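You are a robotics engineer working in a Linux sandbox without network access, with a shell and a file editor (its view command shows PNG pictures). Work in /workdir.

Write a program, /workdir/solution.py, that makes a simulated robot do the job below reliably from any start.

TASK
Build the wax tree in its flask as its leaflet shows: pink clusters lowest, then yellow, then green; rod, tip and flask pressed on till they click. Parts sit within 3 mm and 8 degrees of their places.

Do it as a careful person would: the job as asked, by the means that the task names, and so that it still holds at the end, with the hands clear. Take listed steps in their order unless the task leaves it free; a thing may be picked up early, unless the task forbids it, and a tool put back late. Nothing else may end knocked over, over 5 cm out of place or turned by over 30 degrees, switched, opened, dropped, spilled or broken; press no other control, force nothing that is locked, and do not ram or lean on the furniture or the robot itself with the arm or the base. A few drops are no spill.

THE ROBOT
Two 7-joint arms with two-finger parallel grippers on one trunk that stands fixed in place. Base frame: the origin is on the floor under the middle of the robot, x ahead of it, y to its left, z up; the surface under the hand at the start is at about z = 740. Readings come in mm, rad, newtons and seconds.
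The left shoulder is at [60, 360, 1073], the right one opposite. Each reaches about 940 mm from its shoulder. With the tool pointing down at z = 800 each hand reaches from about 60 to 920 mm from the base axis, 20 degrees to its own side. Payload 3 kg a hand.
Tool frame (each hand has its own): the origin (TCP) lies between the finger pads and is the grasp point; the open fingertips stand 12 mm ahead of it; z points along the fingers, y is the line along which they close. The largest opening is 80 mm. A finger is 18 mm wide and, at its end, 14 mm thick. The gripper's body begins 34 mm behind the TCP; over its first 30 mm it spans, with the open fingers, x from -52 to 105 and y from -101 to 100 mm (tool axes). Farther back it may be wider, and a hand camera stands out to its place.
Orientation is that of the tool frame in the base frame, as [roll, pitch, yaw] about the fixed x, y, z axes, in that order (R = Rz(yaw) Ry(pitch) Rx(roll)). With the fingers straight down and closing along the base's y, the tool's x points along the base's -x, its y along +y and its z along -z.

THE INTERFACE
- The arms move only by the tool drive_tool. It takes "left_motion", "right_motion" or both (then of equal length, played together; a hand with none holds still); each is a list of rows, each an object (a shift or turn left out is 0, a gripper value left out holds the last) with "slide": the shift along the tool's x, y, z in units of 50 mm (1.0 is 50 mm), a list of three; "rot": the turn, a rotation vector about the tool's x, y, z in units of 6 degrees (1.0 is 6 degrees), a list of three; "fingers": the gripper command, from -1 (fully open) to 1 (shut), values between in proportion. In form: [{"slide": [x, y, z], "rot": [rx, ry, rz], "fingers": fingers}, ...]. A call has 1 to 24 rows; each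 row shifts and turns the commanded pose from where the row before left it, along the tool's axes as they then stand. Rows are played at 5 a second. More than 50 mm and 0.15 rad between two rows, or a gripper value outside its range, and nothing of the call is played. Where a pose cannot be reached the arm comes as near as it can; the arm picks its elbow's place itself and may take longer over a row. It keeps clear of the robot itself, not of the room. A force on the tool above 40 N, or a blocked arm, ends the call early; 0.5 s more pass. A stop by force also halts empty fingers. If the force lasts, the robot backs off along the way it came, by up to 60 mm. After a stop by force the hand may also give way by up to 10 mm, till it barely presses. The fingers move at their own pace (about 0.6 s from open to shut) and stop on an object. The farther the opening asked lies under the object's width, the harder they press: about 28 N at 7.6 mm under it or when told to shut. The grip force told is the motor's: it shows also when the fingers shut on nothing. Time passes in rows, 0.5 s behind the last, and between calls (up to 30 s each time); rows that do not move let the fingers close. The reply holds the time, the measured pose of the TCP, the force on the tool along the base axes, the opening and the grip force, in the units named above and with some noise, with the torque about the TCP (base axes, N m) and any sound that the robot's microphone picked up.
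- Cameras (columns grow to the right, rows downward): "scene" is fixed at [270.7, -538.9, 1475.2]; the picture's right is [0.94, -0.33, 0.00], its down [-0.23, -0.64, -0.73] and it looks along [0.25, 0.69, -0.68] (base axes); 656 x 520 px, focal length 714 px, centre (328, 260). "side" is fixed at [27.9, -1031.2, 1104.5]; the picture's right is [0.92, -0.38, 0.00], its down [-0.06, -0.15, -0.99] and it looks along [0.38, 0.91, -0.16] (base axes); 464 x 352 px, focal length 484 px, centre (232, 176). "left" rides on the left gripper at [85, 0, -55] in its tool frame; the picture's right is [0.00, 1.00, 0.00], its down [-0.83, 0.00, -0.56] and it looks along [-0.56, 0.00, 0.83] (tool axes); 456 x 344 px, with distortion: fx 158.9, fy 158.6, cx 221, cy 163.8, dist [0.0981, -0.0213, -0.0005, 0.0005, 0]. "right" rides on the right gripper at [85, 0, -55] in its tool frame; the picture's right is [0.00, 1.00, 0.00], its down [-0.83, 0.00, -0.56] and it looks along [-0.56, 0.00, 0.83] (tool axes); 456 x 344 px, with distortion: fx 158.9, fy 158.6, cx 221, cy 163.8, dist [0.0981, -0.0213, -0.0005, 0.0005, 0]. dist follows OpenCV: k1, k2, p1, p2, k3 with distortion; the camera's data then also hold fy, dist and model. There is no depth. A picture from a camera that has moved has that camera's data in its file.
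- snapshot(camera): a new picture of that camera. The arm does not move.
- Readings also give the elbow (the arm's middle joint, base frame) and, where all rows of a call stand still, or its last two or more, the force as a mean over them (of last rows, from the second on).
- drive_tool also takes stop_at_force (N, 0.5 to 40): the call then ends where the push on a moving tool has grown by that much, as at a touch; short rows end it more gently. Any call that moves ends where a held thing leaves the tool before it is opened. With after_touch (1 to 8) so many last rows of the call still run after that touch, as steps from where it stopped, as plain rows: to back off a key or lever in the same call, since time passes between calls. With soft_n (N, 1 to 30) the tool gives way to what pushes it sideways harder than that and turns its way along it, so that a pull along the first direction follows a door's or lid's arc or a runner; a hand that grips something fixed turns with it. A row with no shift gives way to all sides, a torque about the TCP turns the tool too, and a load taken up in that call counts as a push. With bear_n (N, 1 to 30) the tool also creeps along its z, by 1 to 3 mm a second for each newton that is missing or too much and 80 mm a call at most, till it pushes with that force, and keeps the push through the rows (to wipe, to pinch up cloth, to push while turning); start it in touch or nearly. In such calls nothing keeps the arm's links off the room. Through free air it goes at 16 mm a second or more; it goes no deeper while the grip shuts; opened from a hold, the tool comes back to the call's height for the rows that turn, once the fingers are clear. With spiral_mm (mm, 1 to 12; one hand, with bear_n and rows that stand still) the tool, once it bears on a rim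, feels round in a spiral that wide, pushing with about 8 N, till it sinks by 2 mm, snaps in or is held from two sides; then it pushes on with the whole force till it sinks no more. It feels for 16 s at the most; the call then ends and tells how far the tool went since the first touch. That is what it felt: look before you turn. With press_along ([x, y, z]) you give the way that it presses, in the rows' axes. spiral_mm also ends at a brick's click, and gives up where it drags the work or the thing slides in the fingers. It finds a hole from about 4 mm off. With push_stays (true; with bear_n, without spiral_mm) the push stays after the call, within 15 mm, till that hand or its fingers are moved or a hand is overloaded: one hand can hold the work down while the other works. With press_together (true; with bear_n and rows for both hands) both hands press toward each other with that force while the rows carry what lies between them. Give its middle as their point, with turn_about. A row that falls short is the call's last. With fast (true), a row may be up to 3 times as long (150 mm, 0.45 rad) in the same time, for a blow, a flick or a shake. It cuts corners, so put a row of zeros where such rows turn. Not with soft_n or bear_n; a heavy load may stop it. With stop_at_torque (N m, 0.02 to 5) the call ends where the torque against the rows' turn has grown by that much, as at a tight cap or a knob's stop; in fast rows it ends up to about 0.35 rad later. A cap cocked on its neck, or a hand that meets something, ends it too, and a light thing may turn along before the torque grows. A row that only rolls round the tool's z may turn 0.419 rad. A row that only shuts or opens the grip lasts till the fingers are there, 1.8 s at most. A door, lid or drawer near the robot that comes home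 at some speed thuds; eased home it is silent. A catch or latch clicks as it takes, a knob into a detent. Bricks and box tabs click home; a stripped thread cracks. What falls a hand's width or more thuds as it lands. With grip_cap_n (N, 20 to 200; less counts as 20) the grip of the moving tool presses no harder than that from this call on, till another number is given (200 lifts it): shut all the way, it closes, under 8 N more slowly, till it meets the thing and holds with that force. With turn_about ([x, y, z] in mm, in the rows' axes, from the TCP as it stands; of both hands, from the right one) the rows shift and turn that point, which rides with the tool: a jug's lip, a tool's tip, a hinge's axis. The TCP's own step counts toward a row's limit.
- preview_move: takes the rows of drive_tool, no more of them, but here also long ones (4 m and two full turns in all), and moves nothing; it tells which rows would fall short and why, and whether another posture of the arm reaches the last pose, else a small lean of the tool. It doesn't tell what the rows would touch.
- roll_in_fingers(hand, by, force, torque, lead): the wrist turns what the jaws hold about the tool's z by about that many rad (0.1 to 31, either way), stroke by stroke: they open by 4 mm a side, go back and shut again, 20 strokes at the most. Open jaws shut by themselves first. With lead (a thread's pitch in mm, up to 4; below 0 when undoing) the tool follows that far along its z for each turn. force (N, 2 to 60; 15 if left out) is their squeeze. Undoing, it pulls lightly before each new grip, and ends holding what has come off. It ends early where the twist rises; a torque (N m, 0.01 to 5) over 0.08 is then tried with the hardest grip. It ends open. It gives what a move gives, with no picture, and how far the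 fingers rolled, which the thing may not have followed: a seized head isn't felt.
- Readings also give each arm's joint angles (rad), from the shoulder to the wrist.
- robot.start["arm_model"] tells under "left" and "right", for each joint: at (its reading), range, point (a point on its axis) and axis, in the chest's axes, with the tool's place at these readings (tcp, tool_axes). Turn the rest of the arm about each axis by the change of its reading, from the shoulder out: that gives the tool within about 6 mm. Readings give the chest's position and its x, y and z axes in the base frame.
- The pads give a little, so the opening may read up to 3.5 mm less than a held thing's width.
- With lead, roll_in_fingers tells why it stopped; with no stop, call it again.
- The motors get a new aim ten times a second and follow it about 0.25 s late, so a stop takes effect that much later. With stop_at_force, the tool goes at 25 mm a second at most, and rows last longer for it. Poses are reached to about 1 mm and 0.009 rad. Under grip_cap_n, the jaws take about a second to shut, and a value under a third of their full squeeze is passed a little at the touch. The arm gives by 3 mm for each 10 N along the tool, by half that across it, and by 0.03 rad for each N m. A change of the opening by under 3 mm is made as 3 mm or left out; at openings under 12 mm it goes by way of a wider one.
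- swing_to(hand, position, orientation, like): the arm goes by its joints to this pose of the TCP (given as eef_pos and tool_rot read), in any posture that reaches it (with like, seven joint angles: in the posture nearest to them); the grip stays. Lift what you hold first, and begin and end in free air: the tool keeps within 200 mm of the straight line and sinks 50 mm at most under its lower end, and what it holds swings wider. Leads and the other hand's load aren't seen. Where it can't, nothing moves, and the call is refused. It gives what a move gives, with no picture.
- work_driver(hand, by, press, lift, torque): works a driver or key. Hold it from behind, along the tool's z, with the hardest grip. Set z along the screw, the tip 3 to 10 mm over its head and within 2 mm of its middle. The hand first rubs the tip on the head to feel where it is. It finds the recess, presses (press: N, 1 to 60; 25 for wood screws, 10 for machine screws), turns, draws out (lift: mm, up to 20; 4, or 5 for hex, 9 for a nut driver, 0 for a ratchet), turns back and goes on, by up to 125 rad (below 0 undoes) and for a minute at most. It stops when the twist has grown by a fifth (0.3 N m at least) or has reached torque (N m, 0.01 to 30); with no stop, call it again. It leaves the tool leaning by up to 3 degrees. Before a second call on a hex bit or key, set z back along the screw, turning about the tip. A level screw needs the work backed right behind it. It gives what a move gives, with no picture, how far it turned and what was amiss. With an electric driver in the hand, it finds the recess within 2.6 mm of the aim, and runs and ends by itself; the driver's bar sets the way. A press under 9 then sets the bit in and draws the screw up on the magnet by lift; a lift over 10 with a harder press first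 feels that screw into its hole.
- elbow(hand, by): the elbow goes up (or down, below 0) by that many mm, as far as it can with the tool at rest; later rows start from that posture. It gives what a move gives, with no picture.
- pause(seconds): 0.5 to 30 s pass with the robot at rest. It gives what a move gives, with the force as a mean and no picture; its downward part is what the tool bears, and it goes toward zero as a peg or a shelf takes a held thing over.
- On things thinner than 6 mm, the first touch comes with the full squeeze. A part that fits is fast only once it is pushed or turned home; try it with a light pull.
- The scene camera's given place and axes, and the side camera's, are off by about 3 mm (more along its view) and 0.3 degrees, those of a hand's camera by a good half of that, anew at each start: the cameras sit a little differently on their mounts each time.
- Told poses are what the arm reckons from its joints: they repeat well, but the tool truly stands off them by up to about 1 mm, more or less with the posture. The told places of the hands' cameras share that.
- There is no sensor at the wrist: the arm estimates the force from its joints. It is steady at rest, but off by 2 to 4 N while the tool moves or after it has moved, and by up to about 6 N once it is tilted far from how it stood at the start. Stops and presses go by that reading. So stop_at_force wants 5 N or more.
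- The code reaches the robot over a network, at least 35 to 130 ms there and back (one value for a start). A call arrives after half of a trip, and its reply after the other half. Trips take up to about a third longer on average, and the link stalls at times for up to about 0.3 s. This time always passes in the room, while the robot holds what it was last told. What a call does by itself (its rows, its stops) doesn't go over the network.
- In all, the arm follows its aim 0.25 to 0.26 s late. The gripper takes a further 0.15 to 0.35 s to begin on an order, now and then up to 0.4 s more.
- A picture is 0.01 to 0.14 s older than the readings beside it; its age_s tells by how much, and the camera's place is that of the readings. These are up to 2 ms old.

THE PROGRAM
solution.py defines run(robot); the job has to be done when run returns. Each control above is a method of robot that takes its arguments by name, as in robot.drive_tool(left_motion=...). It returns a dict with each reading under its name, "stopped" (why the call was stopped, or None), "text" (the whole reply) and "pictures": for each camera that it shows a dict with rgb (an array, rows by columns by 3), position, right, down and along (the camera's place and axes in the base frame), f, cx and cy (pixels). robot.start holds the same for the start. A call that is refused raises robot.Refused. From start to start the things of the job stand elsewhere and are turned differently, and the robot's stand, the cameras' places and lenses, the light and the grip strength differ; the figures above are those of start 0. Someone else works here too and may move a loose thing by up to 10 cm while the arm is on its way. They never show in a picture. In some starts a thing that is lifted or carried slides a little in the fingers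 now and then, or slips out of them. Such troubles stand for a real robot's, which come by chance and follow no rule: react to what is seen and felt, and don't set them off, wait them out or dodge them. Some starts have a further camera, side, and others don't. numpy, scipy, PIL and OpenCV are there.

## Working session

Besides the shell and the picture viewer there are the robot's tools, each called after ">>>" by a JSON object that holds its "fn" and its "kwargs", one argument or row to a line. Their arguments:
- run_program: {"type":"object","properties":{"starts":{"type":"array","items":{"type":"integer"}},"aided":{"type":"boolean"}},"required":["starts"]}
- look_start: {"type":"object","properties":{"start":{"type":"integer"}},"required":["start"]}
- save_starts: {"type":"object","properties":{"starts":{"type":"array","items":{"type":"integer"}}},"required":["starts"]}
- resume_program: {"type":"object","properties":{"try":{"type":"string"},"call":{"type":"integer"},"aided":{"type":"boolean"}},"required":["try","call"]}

Start 0 reads:
time: 0.0
left_eef_pos: [407.1, 384.4, 1054.4]
left_tool_rot: [3.142, 0.0, -3.14]
left_ft_force: [0.0, 0.0, 0.0]
left_torque: [0.0, 0.0, 0.0]
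left_gripper_width: 80.0
left_grip_force: 0.1
left_joint angles: [-0.079, -0.616, 0.007, 2.702, 0.005, 1.056, -0.073]
left_elbow: [-55.0, 350.0, 1379.1]
right_eef_pos: [623.8, -32.8, 1031.8]
right_tool_rot: [-3.14, -0.002, -3.14]
right_ft_force: [0.0, 0.0, 0.0]
right_torque: [0.0, 0.0, 0.0]
right_gripper_width: 80.0
right_grip_force: 0.0
right_joint angles: [0.442, 0.349, 0.096, 1.7, -0.037, 1.096, 0.548]
right_elbow: [224.0, -274.0, 1341.9]
chest position: [0.1, -0.0, 1073.0]
chest axes: [[1.0, 0.0, 0.0], [0.0, 1.0, 0.0], [0.0, 0.0, 1.0]]
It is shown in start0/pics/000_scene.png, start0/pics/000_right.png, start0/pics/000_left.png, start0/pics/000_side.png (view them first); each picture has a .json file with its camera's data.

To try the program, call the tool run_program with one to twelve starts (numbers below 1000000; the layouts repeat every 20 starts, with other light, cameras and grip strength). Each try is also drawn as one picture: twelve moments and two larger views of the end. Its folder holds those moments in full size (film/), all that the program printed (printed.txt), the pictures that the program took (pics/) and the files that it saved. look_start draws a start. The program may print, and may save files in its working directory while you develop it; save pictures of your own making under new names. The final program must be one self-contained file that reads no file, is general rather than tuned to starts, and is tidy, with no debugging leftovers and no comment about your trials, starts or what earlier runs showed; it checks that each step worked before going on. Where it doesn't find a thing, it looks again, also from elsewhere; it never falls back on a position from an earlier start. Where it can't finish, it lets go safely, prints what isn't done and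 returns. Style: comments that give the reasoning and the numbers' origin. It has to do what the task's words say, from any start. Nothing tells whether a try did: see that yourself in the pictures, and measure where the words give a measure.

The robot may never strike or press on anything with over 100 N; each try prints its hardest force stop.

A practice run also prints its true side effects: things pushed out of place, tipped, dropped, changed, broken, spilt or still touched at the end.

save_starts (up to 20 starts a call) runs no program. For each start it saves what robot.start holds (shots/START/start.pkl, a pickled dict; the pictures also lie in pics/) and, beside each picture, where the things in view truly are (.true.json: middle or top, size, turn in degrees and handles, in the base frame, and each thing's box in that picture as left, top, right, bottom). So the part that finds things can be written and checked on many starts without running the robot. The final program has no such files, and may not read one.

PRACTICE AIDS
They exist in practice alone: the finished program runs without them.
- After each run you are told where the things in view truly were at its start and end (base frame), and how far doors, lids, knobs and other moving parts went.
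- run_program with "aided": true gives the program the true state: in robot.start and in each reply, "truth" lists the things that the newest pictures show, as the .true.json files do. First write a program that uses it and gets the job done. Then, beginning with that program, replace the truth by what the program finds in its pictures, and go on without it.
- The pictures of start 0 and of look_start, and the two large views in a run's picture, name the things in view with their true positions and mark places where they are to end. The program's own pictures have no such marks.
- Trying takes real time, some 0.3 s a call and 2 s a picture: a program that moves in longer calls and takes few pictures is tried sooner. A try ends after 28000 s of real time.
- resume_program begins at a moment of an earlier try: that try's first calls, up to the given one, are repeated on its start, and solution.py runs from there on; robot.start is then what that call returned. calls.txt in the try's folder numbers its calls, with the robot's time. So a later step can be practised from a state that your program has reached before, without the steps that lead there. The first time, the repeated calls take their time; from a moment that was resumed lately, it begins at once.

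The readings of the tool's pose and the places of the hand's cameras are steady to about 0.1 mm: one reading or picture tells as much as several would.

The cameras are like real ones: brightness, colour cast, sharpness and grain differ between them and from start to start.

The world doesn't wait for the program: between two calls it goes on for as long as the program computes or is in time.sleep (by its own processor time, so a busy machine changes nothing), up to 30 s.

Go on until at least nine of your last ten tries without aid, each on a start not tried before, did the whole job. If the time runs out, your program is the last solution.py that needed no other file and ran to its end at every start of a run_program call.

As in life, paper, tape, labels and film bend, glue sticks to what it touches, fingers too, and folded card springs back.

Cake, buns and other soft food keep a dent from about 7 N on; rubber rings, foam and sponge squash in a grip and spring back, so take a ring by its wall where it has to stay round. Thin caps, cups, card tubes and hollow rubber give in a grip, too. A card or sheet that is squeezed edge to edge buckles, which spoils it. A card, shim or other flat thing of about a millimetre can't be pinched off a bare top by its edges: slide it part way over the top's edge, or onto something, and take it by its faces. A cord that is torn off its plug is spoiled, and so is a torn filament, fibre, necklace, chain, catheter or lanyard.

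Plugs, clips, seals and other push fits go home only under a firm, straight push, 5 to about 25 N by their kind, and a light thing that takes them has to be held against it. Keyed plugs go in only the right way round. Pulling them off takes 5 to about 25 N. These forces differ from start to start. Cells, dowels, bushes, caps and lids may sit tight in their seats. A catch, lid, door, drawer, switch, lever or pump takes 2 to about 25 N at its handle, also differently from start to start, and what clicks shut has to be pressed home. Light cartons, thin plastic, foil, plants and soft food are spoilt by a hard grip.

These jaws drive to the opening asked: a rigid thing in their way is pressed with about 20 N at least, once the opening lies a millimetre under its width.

```bash
cd /workdir; ls -laR . | head -50; cat start0/pics/*.json
```

```text
.:
total 16
drwxr-xr-x  4 agent agent 4096 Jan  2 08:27 .
drwxr-xr-x 22 root  root  4096 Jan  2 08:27 ..
drwxr-xr-x  2 agent agent 4096 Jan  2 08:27 pics
drwxr-xr-x  3 agent agent 4096 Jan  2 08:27 start0

./pics:
total 8
drwxr-xr-x 2 agent agent 4096 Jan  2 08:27 .
drwxr-xr-x 4 agent agent 4096 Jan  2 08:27 ..

./start0:
total 12
drwxr-xr-x 3 agent agent 4096 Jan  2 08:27 .
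drwxr-xr-x 4 agent agent 4096 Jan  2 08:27 ..
drwxr-xr-x 2 agent agent 4096 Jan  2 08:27 pics

./start0/pics:
total 1144
drwxr-xr-x 2 agent agent   4096 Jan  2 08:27 .
drwxr-xr-x 3 agent agent   4096 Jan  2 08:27 ..
-rw-r--r-- 1 agent agent    273 Jan  1  1970 000_left.json
-rw-r--r-- 1 agent agent 201927 Jan  1  1970 000_left.png
-rw-r--r-- 1 agent agent    273 Jan  1  1970 000_right.json
-rw-r--r-- 1 agent agent 194348 Jan  1  1970 000_right.png
-rw-r--r-- 1 agent agent    194 Jan  1  1970 000_scene.json
-rw-r--r-- 1 agent agent 500050 Jan  1  1970 000_scene.png
-rw-r--r-- 1 agent agent    197 Jan  1  1970 000_side.json
-rw-r--r-- 1 agent agent 239152 Jan  1  1970 000_side.png
{"position": [320.4, 384.9, 1109.3], "right": [-0.0033, 1.0, -0.0007], "down": [0.8255, 0.0032, 0.5644], "along": [0.5644, 0.0013, -0.8255], "f": 158.9, "cx": 221.0, "cy": 163.8, "fy": 158.6, "dist": [0.0981, -0.0213, -0.0005, 0.0005, 0], "model": "radial", "age_s": 0.041}{"position": [539.2, -32.2, 1086.2], "right": [-0.0032, 1.0, -0.0011], "down": [0.8269, 0.0033, 0.5624], "along": [0.5624, 0.0008, -0.8269], "f": 158.9, "cx": 221.0, "cy": 163.8, "fy": 158.6, "dist": [0.0981, -0.0213, -0.0005, 0.0005, 0], "model": "radial", "age_s": 0.047}{"position": [270.7, -538.9, 1475.2], "right": [0.9423, -0.3348, 0.0], "down": [-0.227, -0.639, -0.7349], "along": [0.246, 0.6925, -0.6782], "f": 714.3, "cx": 328.0, "cy": 260.0, "age_s": 0.061}{"position": [27.9, -1031.2, 1104.5], "right": [0.9241, -0.3822, 0.0], "down": [-0.0618, -0.1493, -0.9869], "along": [0.3772, 0.9119, -0.1616], "f": 483.6, "cx": 232.0, "cy": 176.0, "age_s": 0.087}
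```

View /workdir/start0/pics/000_scene.png

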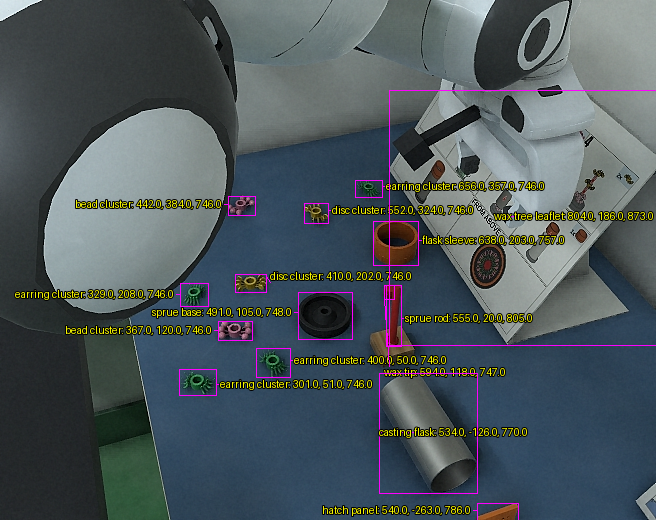

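View /workdir/start0/pics/000_right.png

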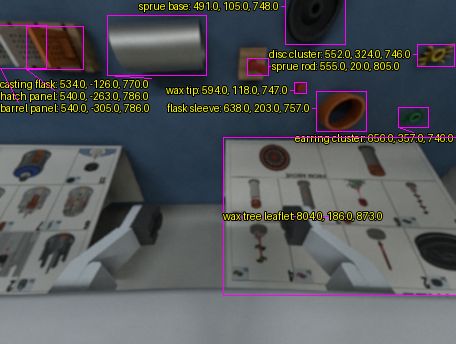

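View /workdir/start0/pics/000_left.png

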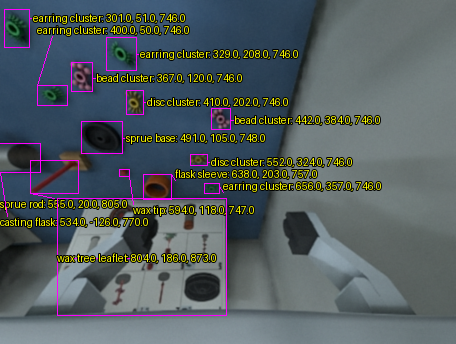

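View /workdir/start0/pics/000_side.png

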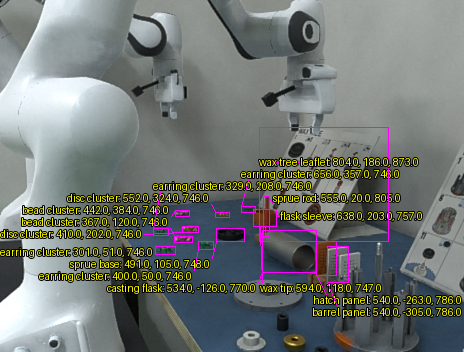

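>>> {"fn": "save_starts", "kwargs": {
  "starts": [0,1,2,3,4,5,6,7,8,9,10,11,12,13,14,15,16,17,18,19]
}}

```text
shots/0: start.pkl, pics/000_scene.true.json, pics/000_right.true.json, pics/000_left.true.json, pics/000_side.true.json
shots/1: start.pkl, pics/000_scene.true.json, pics/000_right.true.json, pics/000_left.true.json, pics/000_side.true.json
shots/2: start.pkl, pics/000_scene.true.json, pics/000_right.true.json, pics/000_left.true.json, pics/000_side.true.json
shots/3: start.pkl, pics/000_scene.true.json, pics/000_right.true.json, pics/000_left.true.json, pics/000_side.true.json
shots/4: start.pkl, pics/000_scene.true.json, pics/000_right.true.json, pics/000_left.true.json, pics/000_side.true.json
shots/5: start.pkl, pics/000_scene.true.json, pics/000_right.true.json, pics/000_left.true.json, pics/000_side.true.json
shots/6: start.pkl, pics/000_scene.true.json, pics/000_right.true.json, pics/000_left.true.json, pics/000_side.true.json
shots/7: start.pkl, pics/000_scene.true.json, pics/000_right.true.json, pics/000_left.true.json, pics/000_side.true.json
shots/8: start.pkl, pics/000_scene.true.json, pics/000_right.true.json, pics/000_left.true.json, pics/000_side.true.json
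shots/9: start.pkl, pics/000_scene.true.json, pics/000_right.true.json, pics/000_left.true.json, pics/000_side.true.json
shots/10: start.pkl, pics/000_scene.true.json, pics/000_right.true.json, pics/000_left.true.json, pics/000_side.true.json
shots/11: start.pkl, pics/000_scene.true.json, pics/000_right.true.json, pics/000_left.true.json, pics/000_side.true.json
shots/12: start.pkl, pics/000_scene.true.json, pics/000_right.true.json, pics/000_left.true.json, pics/000_side.true.json
shots/13: start.pkl, pics/000_scene.true.json, pics/000_right.true.json, pics/000_left.true.json, pics/000_side.true.json
shots/14: start.pkl, pics/000_scene.true.json, pics/000_right.true.json, pics/000_left.true.json, pics/000_side.true.json
shots/15: start.pkl, pics/000_scene.true.json, pics/000_right.true.json, pics/000_left.true.json, pics/000_side.true.json
shots/16: start.pkl, pics/000_scene.true.json, pics/000_right.true.json, pics/000_left.true.json, pics/000_side.true.json
shots/17: start.pkl, pics/000_scene.true.json, pics/000_right.true.json, pics/000_left.true.json, pics/000_side.true.json
shots/18: start.pkl, pics/000_scene.true.json, pics/000_right.true.json, pics/000_left.true.json, pics/000_side.true.json
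shots/19: start.pkl, pics/000_scene.true.json, pics/000_right.true.json, pics/000_left.true.json, pics/000_side.true.json
```

```bash
cd /workdir; ls shots/0/pics shots/1/pics; cat shots/0/pics/000_scene.true.json; echo; python3 -c "
import pickle
d=pickle.load(open('shots/0/start.pkl','rb'))
for k,v in d.items():
    if k=='pictures':
        for c,p in v.items(): print(c,{a:(b if a!='rgb' else b.shape) for a,b in p.items()})
    else: print(k,repr(v))
"; nproc; free -g; python3 -V; pip list 2>/dev/null
```

```text
shots/0/pics:
000_left.json
000_left.png
000_left.true.json
000_right.json
000_right.png
000_right.true.json
000_scene.json
000_scene.png
000_scene.true.json
000_side.json
000_side.png
000_side.true.json

shots/1/pics:
000_left.json
000_left.png
000_left.true.json
000_right.json
000_right.png
000_right.true.json
000_scene.json
000_scene.png
000_scene.true.json
000_side.json
000_side.png
000_side.true.json
{"time_s": 0.0, "things": [{"name": "sprue base", "centre": [491.0, 105.0, 748.0], "size": [73.0, 73.0, 16.0], "yaw": 65.0, "tilt": 0, "foot_top_z": [740.0, 756.0], "box": [298, 292, 352, 339]}, {"name": "bead cluster", "centre": [367.0, 120.0, 746.0], "size": [46.0, 30.0, 11.0], "yaw": 156.0, "tilt": 0, "foot_top_z": [740.0, 751.0], "box": [218, 321, 252, 340]}, {"name": "bead cluster", "centre": [442.0, 384.0, 746.0], "size": [46.0, 30.0, 11.0], "yaw": 33.0, "tilt": 0, "foot_top_z": [740.0, 751.0], "box": [228, 196, 255, 215]}, {"name": "disc cluster", "centre": [552.0, 324.0, 746.0], "size": [45.0, 28.0, 11.0], "yaw": -86.0, "tilt": 0, "foot_top_z": [740.0, 751.0], "box": [304, 203, 328, 223]}, {"name": "disc cluster", "centre": [410.0, 202.0, 746.0], "size": [45.0, 28.0, 11.0], "yaw": -12.0, "tilt": 0, "foot_top_z": [740.0, 751.0], "box": [235, 274, 266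, 292]}, {"name": "earring cluster", "centre": [400.0, 50.0, 746.0], "size": [47.0, 29.0, 12.0], "yaw": 108.0, "tilt": 0, "foot_top_z": [740.0, 752.0], "box": [256, 348, 290, 377]}, {"name": "earring cluster", "centre": [329.0, 208.0, 746.0], "size": [47.0, 29.0, 12.0], "yaw": -122.0, "tilt": 0, "foot_top_z": [740.0, 752.0], "box": [180, 283, 208, 306]}, {"name": "earring cluster", "centre": [656.0, 357.0, 746.0], "size": [47.0, 29.0, 12.0], "yaw": 104.0, "tilt": 0, "foot_top_z": [740.0, 752.0], "box": [355, 180, 382, 197]}, {"name": "earring cluster", "centre": [301.0, 51.0, 746.0], "size": [47.0, 29.0, 12.0], "yaw": 142.0, "tilt": 0, "foot_top_z": [740.0, 752.0], "box": [179, 369, 216, 395]}, {"name": "flask sleeve", "centre": [638.0, 203.0, 757.0], "size": [65.0, 65.0, 34.0], "yaw": -121.0, "tilt": 0, "foot_top_z": [740.0, 774.0], "box": [373, 221, 418, 265]}, {"name": "sprue rod", "centre": [555.0, 20.0, 805.0], "size": [17.0, 17.0, 111.0], "yaw": -90.0, "tilt": 0, "foot_top_z": [750.0, 861.0], "box": [386, 285, 401, 346]}, {"name": "wax tip", "centre": [594.0, 118.0, 747.0], "size": [17.0, 17.0, 15.0], "yaw": -49.0, "tilt": 0, "foot_top_z": [740.0, 755.0], "box": [384, 285, 394, 299]}, {"name": "casting flask", "centre": [534.0, -126.0, 770.0], "size": [60.0, 60.0, 126.0], "yaw": 91.0, "tilt": 90, "foot_top_z": [740.0, 800.0], "box": [379, 373, 477, 493]}, {"name": "hatch panel", "centre": [540.0, -263.0, 786.0], "size": [42.0, 12.0, 80.0], "yaw": 180.0, "tilt": 2, "foot_top_z": [746.0, 826.0], "box": [477, 503, 518, 520]}, {"name": "wax tree leaflet", "centre": [804.0, 186.0, 873.0], "size": [420.0, 193.0, 265.0], "yaw": -91.0, "tilt": 0, "foot_top_z": [740.0, 1005.0], "box": [389, 90, 656, 345]}, {"name": "barrel panel", "centre": [540.0, -305.0, 786.0], "size": [42.0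, 5.0, 80.0], "yaw": 0.0, "tilt": 0, "foot_top_z": [746.0, 826.0]}]}
stopped None
text 'time: 0.0\nleft_eef_pos: [407.1, 384.4, 1054.4]\nleft_tool_rot: [3.142, 0.0, -3.14]\nleft_ft_force: [0.0, 0.0, 0.0]\nleft_torque: [0.0, 0.0, 0.0]\nleft_gripper_width: 80.0\nleft_grip_force: 0.1\nleft_joint angles: [-0.079, -0.616, 0.007, 2.702, 0.005, 1.056, -0.073]\nleft_elbow: [-55.0, 350.0, 1379.1]\nright_eef_pos: [623.8, -32.8, 1031.8]\nright_tool_rot: [-3.14, -0.002, -3.14]\nright_ft_force: [0.0, 0.0, 0.0]\nright_torque: [0.0, 0.0, 0.0]\nright_gripper_width: 80.0\nright_grip_force: 0.0\nright_joint angles: [0.442, 0.349, 0.096, 1.7, -0.037, 1.096, 0.548]\nright_elbow: [224.0, -274.0, 1341.9]\nchest position: [0.1, -0.0, 1073.0]\nchest axes: [[1.0, 0.0, 0.0], [0.0, 1.0, 0.0], [0.0, 0.0, 1.0]]'
time 0.0
left_eef_pos [407.1, 384.4, 1054.4]
left_tool_rot [3.142, 0.0, -3.14]
left_ft_force [0.0, 0.0, 0.0]
left_torque [0.0, 0.0, 0.0]
left_gripper_width 80.0
left_grip_force 0.1
left_joint angles [-0.079, -0.616, 0.007, 2.702, 0.005, 1.056, -0.073]
left_elbow [-55.0, 350.0, 1379.1]
right_eef_pos [623.8, -32.8, 1031.8]
right_tool_rot [-3.14, -0.002, -3.14]
right_ft_force [0.0, 0.0, 0.0]
right_torque [0.0, 0.0, 0.0]
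right_gripper_width 80.0
right_grip_force 0.0
right_joint angles [0.442, 0.349, 0.096, 1.7, -0.037, 1.096, 0.548]
right_elbow [224.0, -274.0, 1341.9]
chest position [0.1, -0.0, 1073.0]
chest axes [[1.0, 0.0, 0.0], [0.0, 1.0, 0.0], [0.0, 0.0, 1.0]]
scene {'position': array([ 270.7, -538.9, 1475.2]), 'right': array([ 0.9423, -0.3348,  0.    ]), 'down': array([-0.227 , -0.639 , -0.7349]), 'along': array([ 0.246 ,  0.6925, -0.6782]), 'f': 714.3, 'cx': 328.0, 'cy': 260.0, 'age_s': 0.061, 'rgb': (520, 656, 3)}
right {'position': array([ 539.2,  -32.2, 1086.2]), 'right': array([-0.0032,  1.    , -0.0011]), 'down': array([0.8269, 0.0033, 0.5624]), 'along': array([ 5.624e-01,  8.000e-04, -8.269e-01]), 'f': 158.9, 'cx': 221.0, 'cy': 163.8, 'fy': 158.6, 'dist': array([ 0.0981, -0.0213, -0.0005,  0.0005,  0.    ]), 'model': 'radial', 'age_s': 0.047, 'rgb': (344, 456, 3)}
left {'position': array([ 320.4,  384.9, 1109.3]), 'right': array([-3.3e-03,  1.0e+00, -7.0e-04]), 'down': array([0.8255, 0.0032, 0.5644]), 'along': array([ 0.5644,  0.0013, -0.8255]), 'f': 158.9, 'cx': 221.0, 'cy': 163.8, 'fy': 158.6, 'dist': array([ 0.0981, -0.0213, -0.0005,  0.0005,  0.    ]), 'model': 'radial', 'age_s': 0.041, 'rgb': (344, 456, 3)}
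side {'position': array([   27.9, -1031.2,  1104.5]), 'right': array([ 0.9241, -0.3822,  0.    ]), 'down': array([-0.0618, -0.1493, -0.9869]), 'along': array([ 0.3772,  0.9119, -0.1616]), 'f': 483.6, 'cx': 232.0, 'cy': 176.0, 'age_s': 0.087, 'rgb': (352, 464, 3)}
arm_model {'left': {'at': [-0.07802, -0.61558, 0.0075, 2.70107, 0.00541, 1.05558, -0.07348], 'range': [[-2.86234, 2.86234], [-1.72788, 1.72788], [-2.86234, 2.86234], [0.10472, 3.03687], [-2.86234, 2.86234], [-0.57596, 3.12414], [-3.64774, 2.07694]], 'point': [[60.0, 360.0, 0.0], [60.0, 360.0, 0.0], [-121.9, 345.8, 258.0], [-54.7, 350.4, 305.6], [319.1, 377.8, 188.4], [319.1, 377.8, 188.4], [406.9, 384.4, 81.4]], 'axis': [[0.0, 0.0, -1.0], [-0.0779, 0.997, 0.0], [0.5756, 0.045, -0.8165], [-0.0718, 0.9974, 0.0043], [-0.868, -0.0646, 0.4924], [-0.0744, 0.9972, -0.0003], [-0.0004, 0.0003, 1.0]], 'slides': [False, False, False, False, False, False, False], 'tcp': [407.0, 384.3, -18.6], 'tool_axes': [[-1.0, -0.001, -0.0004], [-0.001, 1.0, -0.0003], [0.0004, -0.0003, -1.0]]}, 'right': {'at': [0.44192, 0.34924, 0.09564, 1.69978, -0.03648, 1.09642, 0.54768], 'range': [[-2.86234, 2.86234], [-1.72788, 1.72788], [-2.86234, 2.86234], [0.10472, 3.03687], [-2.86234, 2.86234], [-0.57596, 3.12414], [-3.64774, 2.07694]], 'point': [[60.0, -360.0, 0.0], [60.0, -360.0, 0.0], [157.7, -313.8, 296.9], [224.1, -273.6, 268.8], [549.1, -78.6, 166.0], [549.1, -78.6, 166.0], [624.0, -32.8, 58.8]], 'axis': [[0.0, 0.0, 1.0], [-0.4277, 0.9039, 0.0], [0.3092, 0.1463, 0.9397], [-0.5068, 0.8615, 0.0326], [0.7582, 0.4634, -0.4586], [-0.5214, 0.8533, 0.0002], [-0.0019, -0.0009, -1.0]], 'slides': [False, False, False, False, False, False, False], 'tcp': [623.8, -32.9, -41.2], 'tool_axes': [[-1.0, -0.0009, 0.0019], [-0.0009, 1.0, -0.0009], [-0.0019,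 -0.0009, -1.0]]}}
2
               total        used        free      shared  buff/cache   available
Mem:               3           0           3           0           0           3
Swap:              0           0           0
Python 3.13.15
```

```bash
cd /workdir; python3 -c "
import json,glob,pickle
for s in range(20):
    T={}
    for f in sorted(glob.glob(f'shots/{s}/pics/*.true.json')):
        for t in json.load(open(f))['things']:
            T[(t['name'],tuple(t['centre']))]=t
    d=pickle.load(open(f'shots/{s}/start.pkl','rb'))
    print('==',s,list(d['pictures']),d['left_eef_pos'],d['right_eef_pos'],d['chest position'],d['pictures']['scene']['position'],d['pictures']['scene']['f'],d['pictures']['left']['f'],d['pictures']['left']['rgb'].shape)
    for k in sorted(T):
        t=T[k]; print('   ',t['name'],t['centre'],t['size'],t['yaw'],t['tilt'],t['foot_top_z'],{a:b for a,b in t.items() if a not in ('name','centre','size','yaw','tilt','foot_top_z','box')} or '')
" > truth_all.txt; head -150 truth_all.txt; python3 -c "import cv2,scipy,numpy,PIL; print(cv2.__version__,scipy.__version__,numpy.__version__,PIL.__version__)"; python3 -c "import matplotlib"
```

```text
== 0 ['scene', 'right', 'left', 'side'] [407.1, 384.4, 1054.4] [623.8, -32.8, 1031.8] [0.1, -0.0, 1073.0] [ 270.7 -538.9 1475.2] 714.3 158.9 (344, 456, 3)
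    barrel panel [540.0, -305.0, 786.0] [42.0, 5.0, 80.0] 0.0 0 [746.0, 826.0] 
    bead cluster [367.0, 120.0, 746.0] [46.0, 30.0, 11.0] 156.0 0 [740.0, 751.0] 
    bead cluster [442.0, 384.0, 746.0] [46.0, 30.0, 11.0] 33.0 0 [740.0, 751.0] 
    casting flask [534.0, -126.0, 770.0] [60.0, 60.0, 126.0] 91.0 90 [740.0, 800.0] 
    disc cluster [410.0, 202.0, 746.0] [45.0, 28.0, 11.0] -12.0 0 [740.0, 751.0] 
    disc cluster [552.0, 324.0, 746.0] [45.0, 28.0, 11.0] -86.0 0 [740.0, 751.0] 
    earring cluster [301.0, 51.0, 746.0] [47.0, 29.0, 12.0] 142.0 0 [740.0, 752.0] 
    earring cluster [329.0, 208.0, 746.0] [47.0, 29.0, 12.0] -122.0 0 [740.0, 752.0] 
    earring cluster [400.0, 50.0, 746.0] [47.0, 29.0, 12.0] 108.0 0 [740.0, 752.0] 
    earring cluster [656.0, 357.0, 746.0] [47.0, 29.0, 12.0] 104.0 0 [740.0, 752.0] 
    flask sleeve [638.0, 203.0, 757.0] [65.0, 65.0, 34.0] -121.0 0 [740.0, 774.0] 
    hatch panel [540.0, -263.0, 786.0] [42.0, 12.0, 80.0] 180.0 2 [746.0, 826.0] 
    sprue base [491.0, 105.0, 748.0] [73.0, 73.0, 16.0] 65.0 0 [740.0, 756.0] 
    sprue rod [555.0, 20.0, 805.0] [17.0, 17.0, 111.0] -90.0 0 [750.0, 861.0] 
    wax tip [594.0, 118.0, 747.0] [17.0, 17.0, 15.0] -49.0 0 [740.0, 755.0] 
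    wax tree leaflet [804.0, 186.0, 873.0] [420.0, 193.0, 265.0] -91.0 0 [740.0, 1005.0] 
== 1 ['scene', 'right', 'left', 'side'] [549.8, 376.8, 1010.3] [654.0, -192.9, 1020.6] [0.0, 0.2, 1073.0] [1001.8 -499.5 1350.3] 574.2 158.9 (344, 456, 3)
    barrel panel [740.0, -343.0, 786.0] [42.0, 5.0, 80.0] 0.0 0 [746.0, 826.0] 
    barrel panel [740.0, -305.0, 786.0] [42.0, 5.0, 80.0] 0.0 0 [746.0, 826.0] 
    bead cluster [650.0, 152.0, 746.0] [46.0, 30.0, 11.0] 2.0 0 [740.0, 751.0] 
    bead cluster [745.0, 124.0, 746.0] [46.0, 30.0, 11.0] -64.0 0 [740.0, 751.0] 
    casting flask [795.0, -117.0, 770.0] [60.0, 60.0, 126.0] -92.0 90 [740.0, 800.0] 
    disc cluster [592.0, 388.0, 746.0] [45.0, 28.0, 11.0] 114.0 0 [740.0, 751.0] 
    disc cluster [851.0, 326.0, 746.0] [45.0, 28.0, 11.0] -56.0 0 [740.0, 751.0] 
    earring cluster [559.0, 239.0, 746.0] [47.0, 29.0, 12.0] 94.0 0 [740.0, 752.0] 
    earring cluster [566.0, 128.0, 746.0] [47.0, 29.0, 12.0] 56.0 0 [740.0, 752.0] 
    earring cluster [583.0, 7.0, 746.0] [47.0, 29.0, 12.0] 119.0 0 [740.0, 752.0] 
    earring cluster [622.0, 307.0, 746.0] [47.0, 29.0, 12.0] 101.0 0 [740.0, 752.0] 
    flask sleeve [626.0, -125.0, 757.0] [65.0, 65.0, 34.0] 75.0 0 [740.0, 774.0] 
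    hatch panel [740.0, -263.0, 786.0] [42.0, 12.0, 80.0] 180.0 2 [746.0, 826.0] 
    sprue base [734.0, 231.0, 748.0] [73.0, 73.0, 16.0] 81.0 0 [740.0, 756.0] 
    sprue rod [755.0, 20.0, 805.0] [17.0, 17.0, 111.0] -90.0 0 [750.0, 861.0] 
    wax tip [630.0, 94.0, 747.0] [17.0, 17.0, 15.0] 17.0 0 [740.0, 755.0] 
== 2 ['scene', 'right', 'left', 'side'] [594.3, 312.3, 1037.5] [649.7, -206.7, 1020.9] [0.0, -0.0, 1073.0] [ 126.8 -270.7 1599.5] 632.0 158.9 (344, 456, 3)
    barrel panel [590.0, -293.0, 786.0] [42.0, 5.0, 80.0] 0.0 0 [746.0, 826.0] 
    barrel panel [590.0, -255.0, 786.0] [42.0, 5.0, 80.0] 0.0 0 [746.0, 826.0] 
    bead cluster [518.0, 177.0, 746.0] [46.0, 30.0, 11.0] 97.0 0 [740.0, 751.0] 
    bead cluster [523.0, 456.0, 746.0] [46.0, 30.0, 11.0] 37.0 0 [740.0, 751.0] 
    casting flask [621.0, -110.0, 770.0] [60.0, 60.0, 126.0] -129.0 90 [740.0, 800.0] 
    disc cluster [343.0, 26.0, 746.0] [45.0, 28.0, 11.0] 82.0 0 [740.0, 751.0] 
    disc cluster [609.0, 358.0, 746.0] [45.0, 28.0, 11.0] -169.0 0 [740.0, 751.0] 
    earring cluster [411.0, 208.0, 746.0] [47.0, 29.0, 12.0] -102.0 0 [740.0, 752.0] 
    earring cluster [442.0, 269.0, 746.0] [47.0, 29.0, 12.0] -10.0 0 [740.0, 752.0] 
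    earring cluster [524.0, 393.0, 746.0] [47.0, 29.0, 12.0] -174.0 0 [740.0, 752.0] 
    earring cluster [542.0, 265.0, 746.0] [47.0, 29.0, 12.0] 105.0 0 [740.0, 752.0] 
    flask sleeve [507.0, 78.0, 757.0] [65.0, 65.0, 34.0] 31.0 0 [740.0, 774.0] 
    hatch panel [590.0, -213.0, 786.0] [42.0, 12.0, 80.0] 180.0 2 [746.0, 826.0] 
    sprue base [408.0, -88.0, 748.0] [73.0, 73.0, 16.0] -1.0 0 [740.0, 756.0] 
    sprue rod [605.0, 70.0, 805.0] [17.0, 17.0, 111.0] -90.0 0 [750.0, 861.0] 
    wax tip [442.0, 342.0, 747.0] [17.0, 17.0, 15.0] -50.0 0 [740.0, 755.0] 
== 3 ['scene', 'right', 'left', 'side'] [545.7, 347.0, 1064.0] [541.5, -148.6, 1047.2] [0.1, -0.1, 1073.1] [  66.2 -247.2 1588.8] 714.3 158.9 (344, 456, 3)
    barrel panel [590.0, -243.0, 786.0] [42.0, 5.0, 80.0] 0.0 0 [746.0, 826.0] 
    barrel panel [590.0, -205.0, 786.0] [42.0, 5.0, 80.0] 0.0 0 [746.0, 826.0] 
    bead cluster [369.0, 273.0, 746.0] [46.0, 30.0, 11.0] 162.0 0 [740.0, 751.0] 
    bead cluster [423.0, 467.0, 746.0] [46.0, 30.0, 11.0] -52.0 0 [740.0, 751.0] 
    casting flask [659.0, -57.0, 770.0] [60.0, 60.0, 126.0] 26.0 90 [740.0, 800.0] 
    disc cluster [445.0, 153.0, 746.0] [45.0, 28.0, 11.0] 41.0 0 [740.0, 751.0] 
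    disc cluster [605.0, 54.0, 746.0] [45.0, 28.0, 11.0] -107.0 0 [740.0, 751.0] 
    earring cluster [539.0, 210.0, 746.0] [47.0, 29.0, 12.0] 20.0 0 [740.0, 752.0] 
    earring cluster [593.0, 365.0, 746.0] [47.0, 29.0, 12.0] 178.0 0 [740.0, 752.0] 
    earring cluster [601.0, 442.0, 746.0] [47.0, 29.0, 12.0] -137.0 0 [740.0, 752.0] 
    earring cluster [660.0, 300.0, 746.0] [47.0, 29.0, 12.0] 134.0 0 [740.0, 752.0] 
    flask sleeve [497.0, 23.0, 757.0] [65.0, 65.0, 34.0] -8.0 0 [740.0, 774.0] 
    hatch panel [590.0, -163.0, 786.0] [42.0, 12.0, 80.0] 180.0 2 [746.0, 826.0] 
    sprue base [386.0, 56.0, 748.0] [73.0, 73.0, 16.0] 145.0 0 [740.0, 756.0] 
    sprue rod [605.0, 120.0, 805.0] [17.0, 17.0, 111.0] -90.0 0 [750.0, 861.0] 
    wax tip [546.0, 136.0, 747.0] [17.0, 17.0, 15.0] -83.0 0 [740.0, 755.0] 
== 4 ['scene', 'right', 'left', 'side'] [428.7, 283.2, 991.8] [653.7, -141.3, 1083.8] [0.0, 0.1, 1072.8] [ 324.  -527.1 1431.6] 653.8 158.9 (344, 456, 3)
    barrel panel [640.0, -343.0, 786.0] [42.0, 5.0, 80.0] 0.0 0 [746.0, 826.0] 
    barrel panel [640.0, -305.0, 786.0] [42.0, 5.0, 80.0] 0.0 0 [746.0, 826.0] 
    bead cluster [566.0, 416.0, 746.0] [46.0, 30.0, 11.0] 173.0 0 [740.0, 751.0] 
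    bead cluster [646.0, 162.0, 746.0] [46.0, 30.0, 11.0] -151.0 0 [740.0, 751.0] 
    casting flask [643.0, -125.0, 770.0] [60.0, 60.0, 126.0] 148.0 90 [740.0, 800.0] 
    disc cluster [385.0, 266.0, 746.0] [45.0, 28.0, 11.0] -99.0 0 [740.0, 751.0] 
    disc cluster [598.0, 86.0, 746.0] [45.0, 28.0, 11.0] -42.0 0 [740.0, 751.0] 
    earring cluster [413.0, 116.0, 746.0] [47.0, 29.0, 12.0] -90.0 0 [740.0, 752.0] 
    earring cluster [522.0, -2.0, 746.0] [47.0, 29.0, 12.0] -1.0 0 [740.0, 752.0] 
    earring cluster [562.0, 232.0, 746.0] [47.0, 29.0, 12.0] 144.0 0 [740.0, 752.0] 
    earring cluster [648.0, 345.0, 746.0] [47.0, 29.0, 12.0] 40.0 0 [740.0, 752.0] 
    flask sleeve [439.0, -84.0, 757.0] [65.0, 65.0, 34.0] -154.0 0 [740.0, 774.0] 
    hatch panel [640.0, -263.0, 786.0] [42.0, 12.0, 80.0] 180.0 2 [746.0, 826.0] 
    sprue base [723.0, 251.0, 748.0] [73.0, 73.0, 16.0] -166.0 0 [740.0, 756.0] 
    sprue rod [655.0, 20.0, 805.0] [17.0, 17.0, 111.0] -90.0 0 [750.0, 861.0] 
    wax tip [517.0, 163.0, 747.0] [17.0, 17.0, 15.0] -144.0 0 [740.0, 755.0] 
== 5 ['scene', 'right', 'left', 'side'] [543.5, 433.1, 1024.7] [627.4, -18.2, 1032.0] [-0.2, 0.1, 1073.1] [ 361.8 -489.4 1401.6] 701.7 158.9 (344, 456, 3)
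    barrel panel [590.0, -243.0, 786.0] [42.0, 5.0, 80.0] 0.0 0 [746.0, 826.0] 
    barrel panel [590.0, -205.0, 786.0] [42.0, 5.0, 80.0] 0.0 0 [746.0, 826.0] 
    bead cluster [451.0, 297.0, 746.0] [46.0, 30.0, 11.0] -86.0 0 [740.0, 751.0] 
    bead cluster [502.0, 516.0, 746.0] [46.0, 30.0, 11.0] -168.0 0 [740.0, 751.0] 
    casting flask [415.0, -13.0, 770.0] [60.0, 60.0, 126.0] 76.0 90 [740.0, 800.0] 
    disc cluster [578.0, 24.0, 746.0] [45.0, 28.0, 11.0] 143.0 0 [740.0, 751.0] 
    disc cluster [642.0, 328.0, 746.0] [45.0, 28.0, 11.0] -126.0 0 [740.0, 751.0] 
    earring cluster [394.0, 157.0, 746.0] [47.0, 29.0, 12.0] -30.0 0 [740.0, 752.0] 
    earring cluster [556.0, 325.0, 746.0] [47.0, 29.0, 12.0] -177.0 0 [740.0, 752.0] 
    earring cluster [593.0, 258.0, 746.0] [47.0, 29.0, 12.0] 18.0 0 [740.0, 752.0] 
    earring cluster [666.0, 175.0, 746.0] [47.0, 29.0, 12.0] 47.0 0 [740.0, 752.0] 
    flask sleeve [344.0, 307.0, 757.0] [65.0, 65.0, 34.0] 153.0 0 [740.0, 774.0] 
    hatch panel [590.0, -163.0, 786.0] [42.0, 12.0, 80.0] 180.0 2 [746.0, 826.0] 
    sprue base [491.0, 181.0, 748.0] [73.0, 73.0, 16.0] 155.0 0 [740.0, 756.0] 
    sprue rod [605.0, 120.0, 805.0] [17.0, 17.0, 111.0] -90.0 0 [750.0, 861.0] 
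    wax tip [573.0, 176.0, 747.0] [17.0, 17.0, 15.0] -119.0 0 [740.0, 755.0] 
== 6 ['scene', 'right', 'left', 'side'] [581.9, 307.9, 1018.5] [567.0, -226.9, 1024.5] [-0.1, 0.1, 1072.9] [ 932.4 -866.6 1559.9] 714.3 158.9 (344, 456, 3)
    barrel panel [740.0, -305.0, 786.0] [42.0, 5.0, 80.0] 0.0 0 [746.0, 826.0] 
    bead cluster [503.0, 46.0, 746.0] [46.0, 30.0, 11.0] -137.0 0 [740.0, 751.0] 
    bead cluster [799.0, 232.0, 746.0] [46.0, 30.0, 11.0] -118.0 0 [740.0, 751.0] 
    casting flask [790.0, -120.0, 770.0] [60.0, 60.0, 126.0] 11.0 90 [740.0, 800.0] 
    disc cluster [492.0, 261.0, 746.0] [45.0, 28.0, 11.0] 123.0 0 [740.0, 751.0] 
    disc cluster [642.0, 26.0, 746.0] [45.0, 28.0, 11.0] -57.0 0 [740.0, 751.0] 
    earring cluster [597.0, 305.0, 746.0] [47.0, 29.0, 12.0] 21.0 0 [740.0, 752.0] 
    earring cluster [610.0, 153.0, 746.0] [47.0, 29.0, 12.0] -51.0 0 [740.0, 752.0] 
    earring cluster [721.0, 381.0, 746.0] [47.0, 29.0, 12.0] 164.0 0 [740.0, 752.0] 
    earring cluster [828.0, 171.0, 746.0] [47.0, 29.0, 12.0] -175.0 0 [740.0, 752.0] 
    end plate [608.0, -280.0, 753.0] [124.0, 124.0, 26.0] -90.0 0 [740.0, 766.0] 
    flask sleeve [648.0, -65.0, 757.0] [65.0, 65.0, 34.0] -34.0 0 [740.0, 774.0] 
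    hatch panel [740.0, -263.0, 786.0] [42.0, 12.0, 80.0] 180.0 2 [746.0, 826.0] 
    sprue base [514.0, -51.0, 748.0] [73.0, 73.0, 16.0] -122.0 0 [740.0, 756.0] 
    sprue rod [755.0, 20.0, 805.0] [17.0, 17.0, 111.0] -90.0 0 [750.0, 861.0] 
    wax tip [743.0, 201.0, 747.0] [17.0, 17.0, 15.0] -24.0 0 [740.0, 755.0] 
== 7 ['scene', 'right', 'left', 'side'] [437.8, 325.7, 990.0] [590.0, -139.0, 1081.8] [-0.1, 0.1, 1073.0] [ 155.2 -557.5 1418.1] 714.3 158.9 (344, 456, 3)
    barrel panel [640.0, -343.0, 786.0] [42.0, 5.0, 80.0] 0.0 0 [746.0, 826.0] 
    barrel panel [640.0, -305.0, 786.0] [42.0, 5.0, 80.0] 0.0 0 [746.0, 826.0] 
    bead cluster [445.0, 214.0, 746.0] [46.0, 30.0, 11.0] -102.0 0 [740.0, 751.0] 
    bead cluster [583.0, -112.0, 746.0] [46.0, 30.0, 11.0] 25.0 0 [740.0, 751.0] 
    casting flask [536.0, 68.0, 770.0] [60.0, 60.0, 126.0] 81.0 90 [740.0, 800.0] 
    disc cluster [445.0, -133.0, 746.0] [45.0, 28.0, 11.0] 164.0 0 [740.0, 751.0] 
    disc cluster [699.0, 73.0, 746.0] [45.0, 28.0, 11.0] -14.0 0 [740.0, 751.0] 
    earring cluster [487.0, 313.0, 746.0] [47.0, 29.0, 12.0] -110.0 0 [740.0, 752.0] 
    earring cluster [506.0, 199.0, 746.0] [47.0, 29.0, 12.0] -96.0 0 [740.0, 752.0] 
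    earring cluster [604.0, 186.0, 746.0] [47.0, 29.0, 12.0] -62.0 0 [740.0, 752.0] 
    earring cluster [696.0, 194.0, 746.0] [47.0, 29.0, 12.0] -171.0 0 [740.0, 752.0] 
    flask sleeve [403.0, 4.0, 757.0] [65.0, 65.0, 34.0] 17.0 0 [740.0, 774.0] 
    hatch panel [640.0, -263.0, 786.0] [42.0, 12.0, 80.0] 180.0 2 [746.0, 826.0] 
    sprue base [435.0, 115.0, 748.0] [73.0, 73.0, 16.0] -3.0 0 [740.0, 756.0] 
    sprue rod [655.0, 20.0, 805.0] [17.0, 17.0, 111.0] -90.0 0 [750.0, 861.0] 
    wax tip [631.0, 68.0, 747.0] [17.0, 17.0, 15.0] -11.0 0 [740.0, 755.0] 
== 8 ['scene', 'right', 'left', 'side'] [526.9, 263.8, 1008.8] [621.4, -190.9, 1004.4] [0.0, 0.2, 1073.0] [ 401.5 -577.1 1330.8] 706.2 158.9 (344, 456, 3)
    barrel panel [540.0, -343.0, 786.0] [42.0, 5.0, 80.0] 0.0 0 [746.0, 826.0] 
    barrel panel [540.0, -305.0, 786.0] [42.0, 5.0, 80.0] 0.0 0 [746.0, 826.0] 
    bead cluster [290.0, 242.0, 746.0] [46.0, 30.0, 11.0] 103.0 0 [740.0, 751.0] 
    bead cluster [563.0, 142.0, 746.0] [46.0, 30.0, 11.0] 57.0 0 [740.0, 751.0] 
    casting flask [336.0, -111.0, 770.0] [60.0, 60.0, 126.0] -162.0 90 [740.0, 800.0] 
    disc cluster [457.0, 246.0, 746.0] [45.0, 28.0, 11.0] -36.0 0 [740.0, 751.0] 
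    disc cluster [544.0, 401.0, 746.0] [45.0, 28.0, 11.0] -165.0 0 [740.0, 751.0] 
    earring cluster [382.0, 222.0, 746.0] [47.0, 29.0, 12.0] -128.0 0 [740.0, 752.0] 
    earring cluster [576.0, 311.0, 746.0] [47.0, 29.0, 12.0] -64.0 0 [740.0, 752.0] 
    earring cluster [627.0, 35.0, 746.0] [47.0, 29.0, 12.0] -153.0 0 [740.0, 752.0] 
    earring cluster [650.0, 132.0, 746.0] [47.0, 29.0, 12.0] 9.0 0 [740.0, 752.0] 
    flask sleeve [461.0, 165.0, 757.0] [65.0, 65.0, 34.0] 3.0 0 [740.0, 774.0] 
    hatch panel [540.0, -263.0, 786.0] [42.0, 12.0, 80.0] 180.0 2 [746.0, 826.0] 
4.12.0 1.16.1 2.3.5 12.3.0Traceback (most recent call last):
  File "<string>", line 1, in <module>
    import matplotlib
ModuleNotFoundError: No module named 'matplotlib'
```

```bash
cd /workdir; mkdir -p v; python3 -c "
import cv2,numpy as np
for j in range(5):
    ims=[cv2.imread(f'shots/{s}/pics/000_scene.png') for s in range(4*j,4*j+4)]
    ims=[cv2.resize(i,(656,520)) for i in ims]
    cv2.imwrite(f'v/scenes{j}.png',np.vstack([np.hstack(ims[:2]),np.hstack(ims[2:])]))
"
```

```text
(no output)
```

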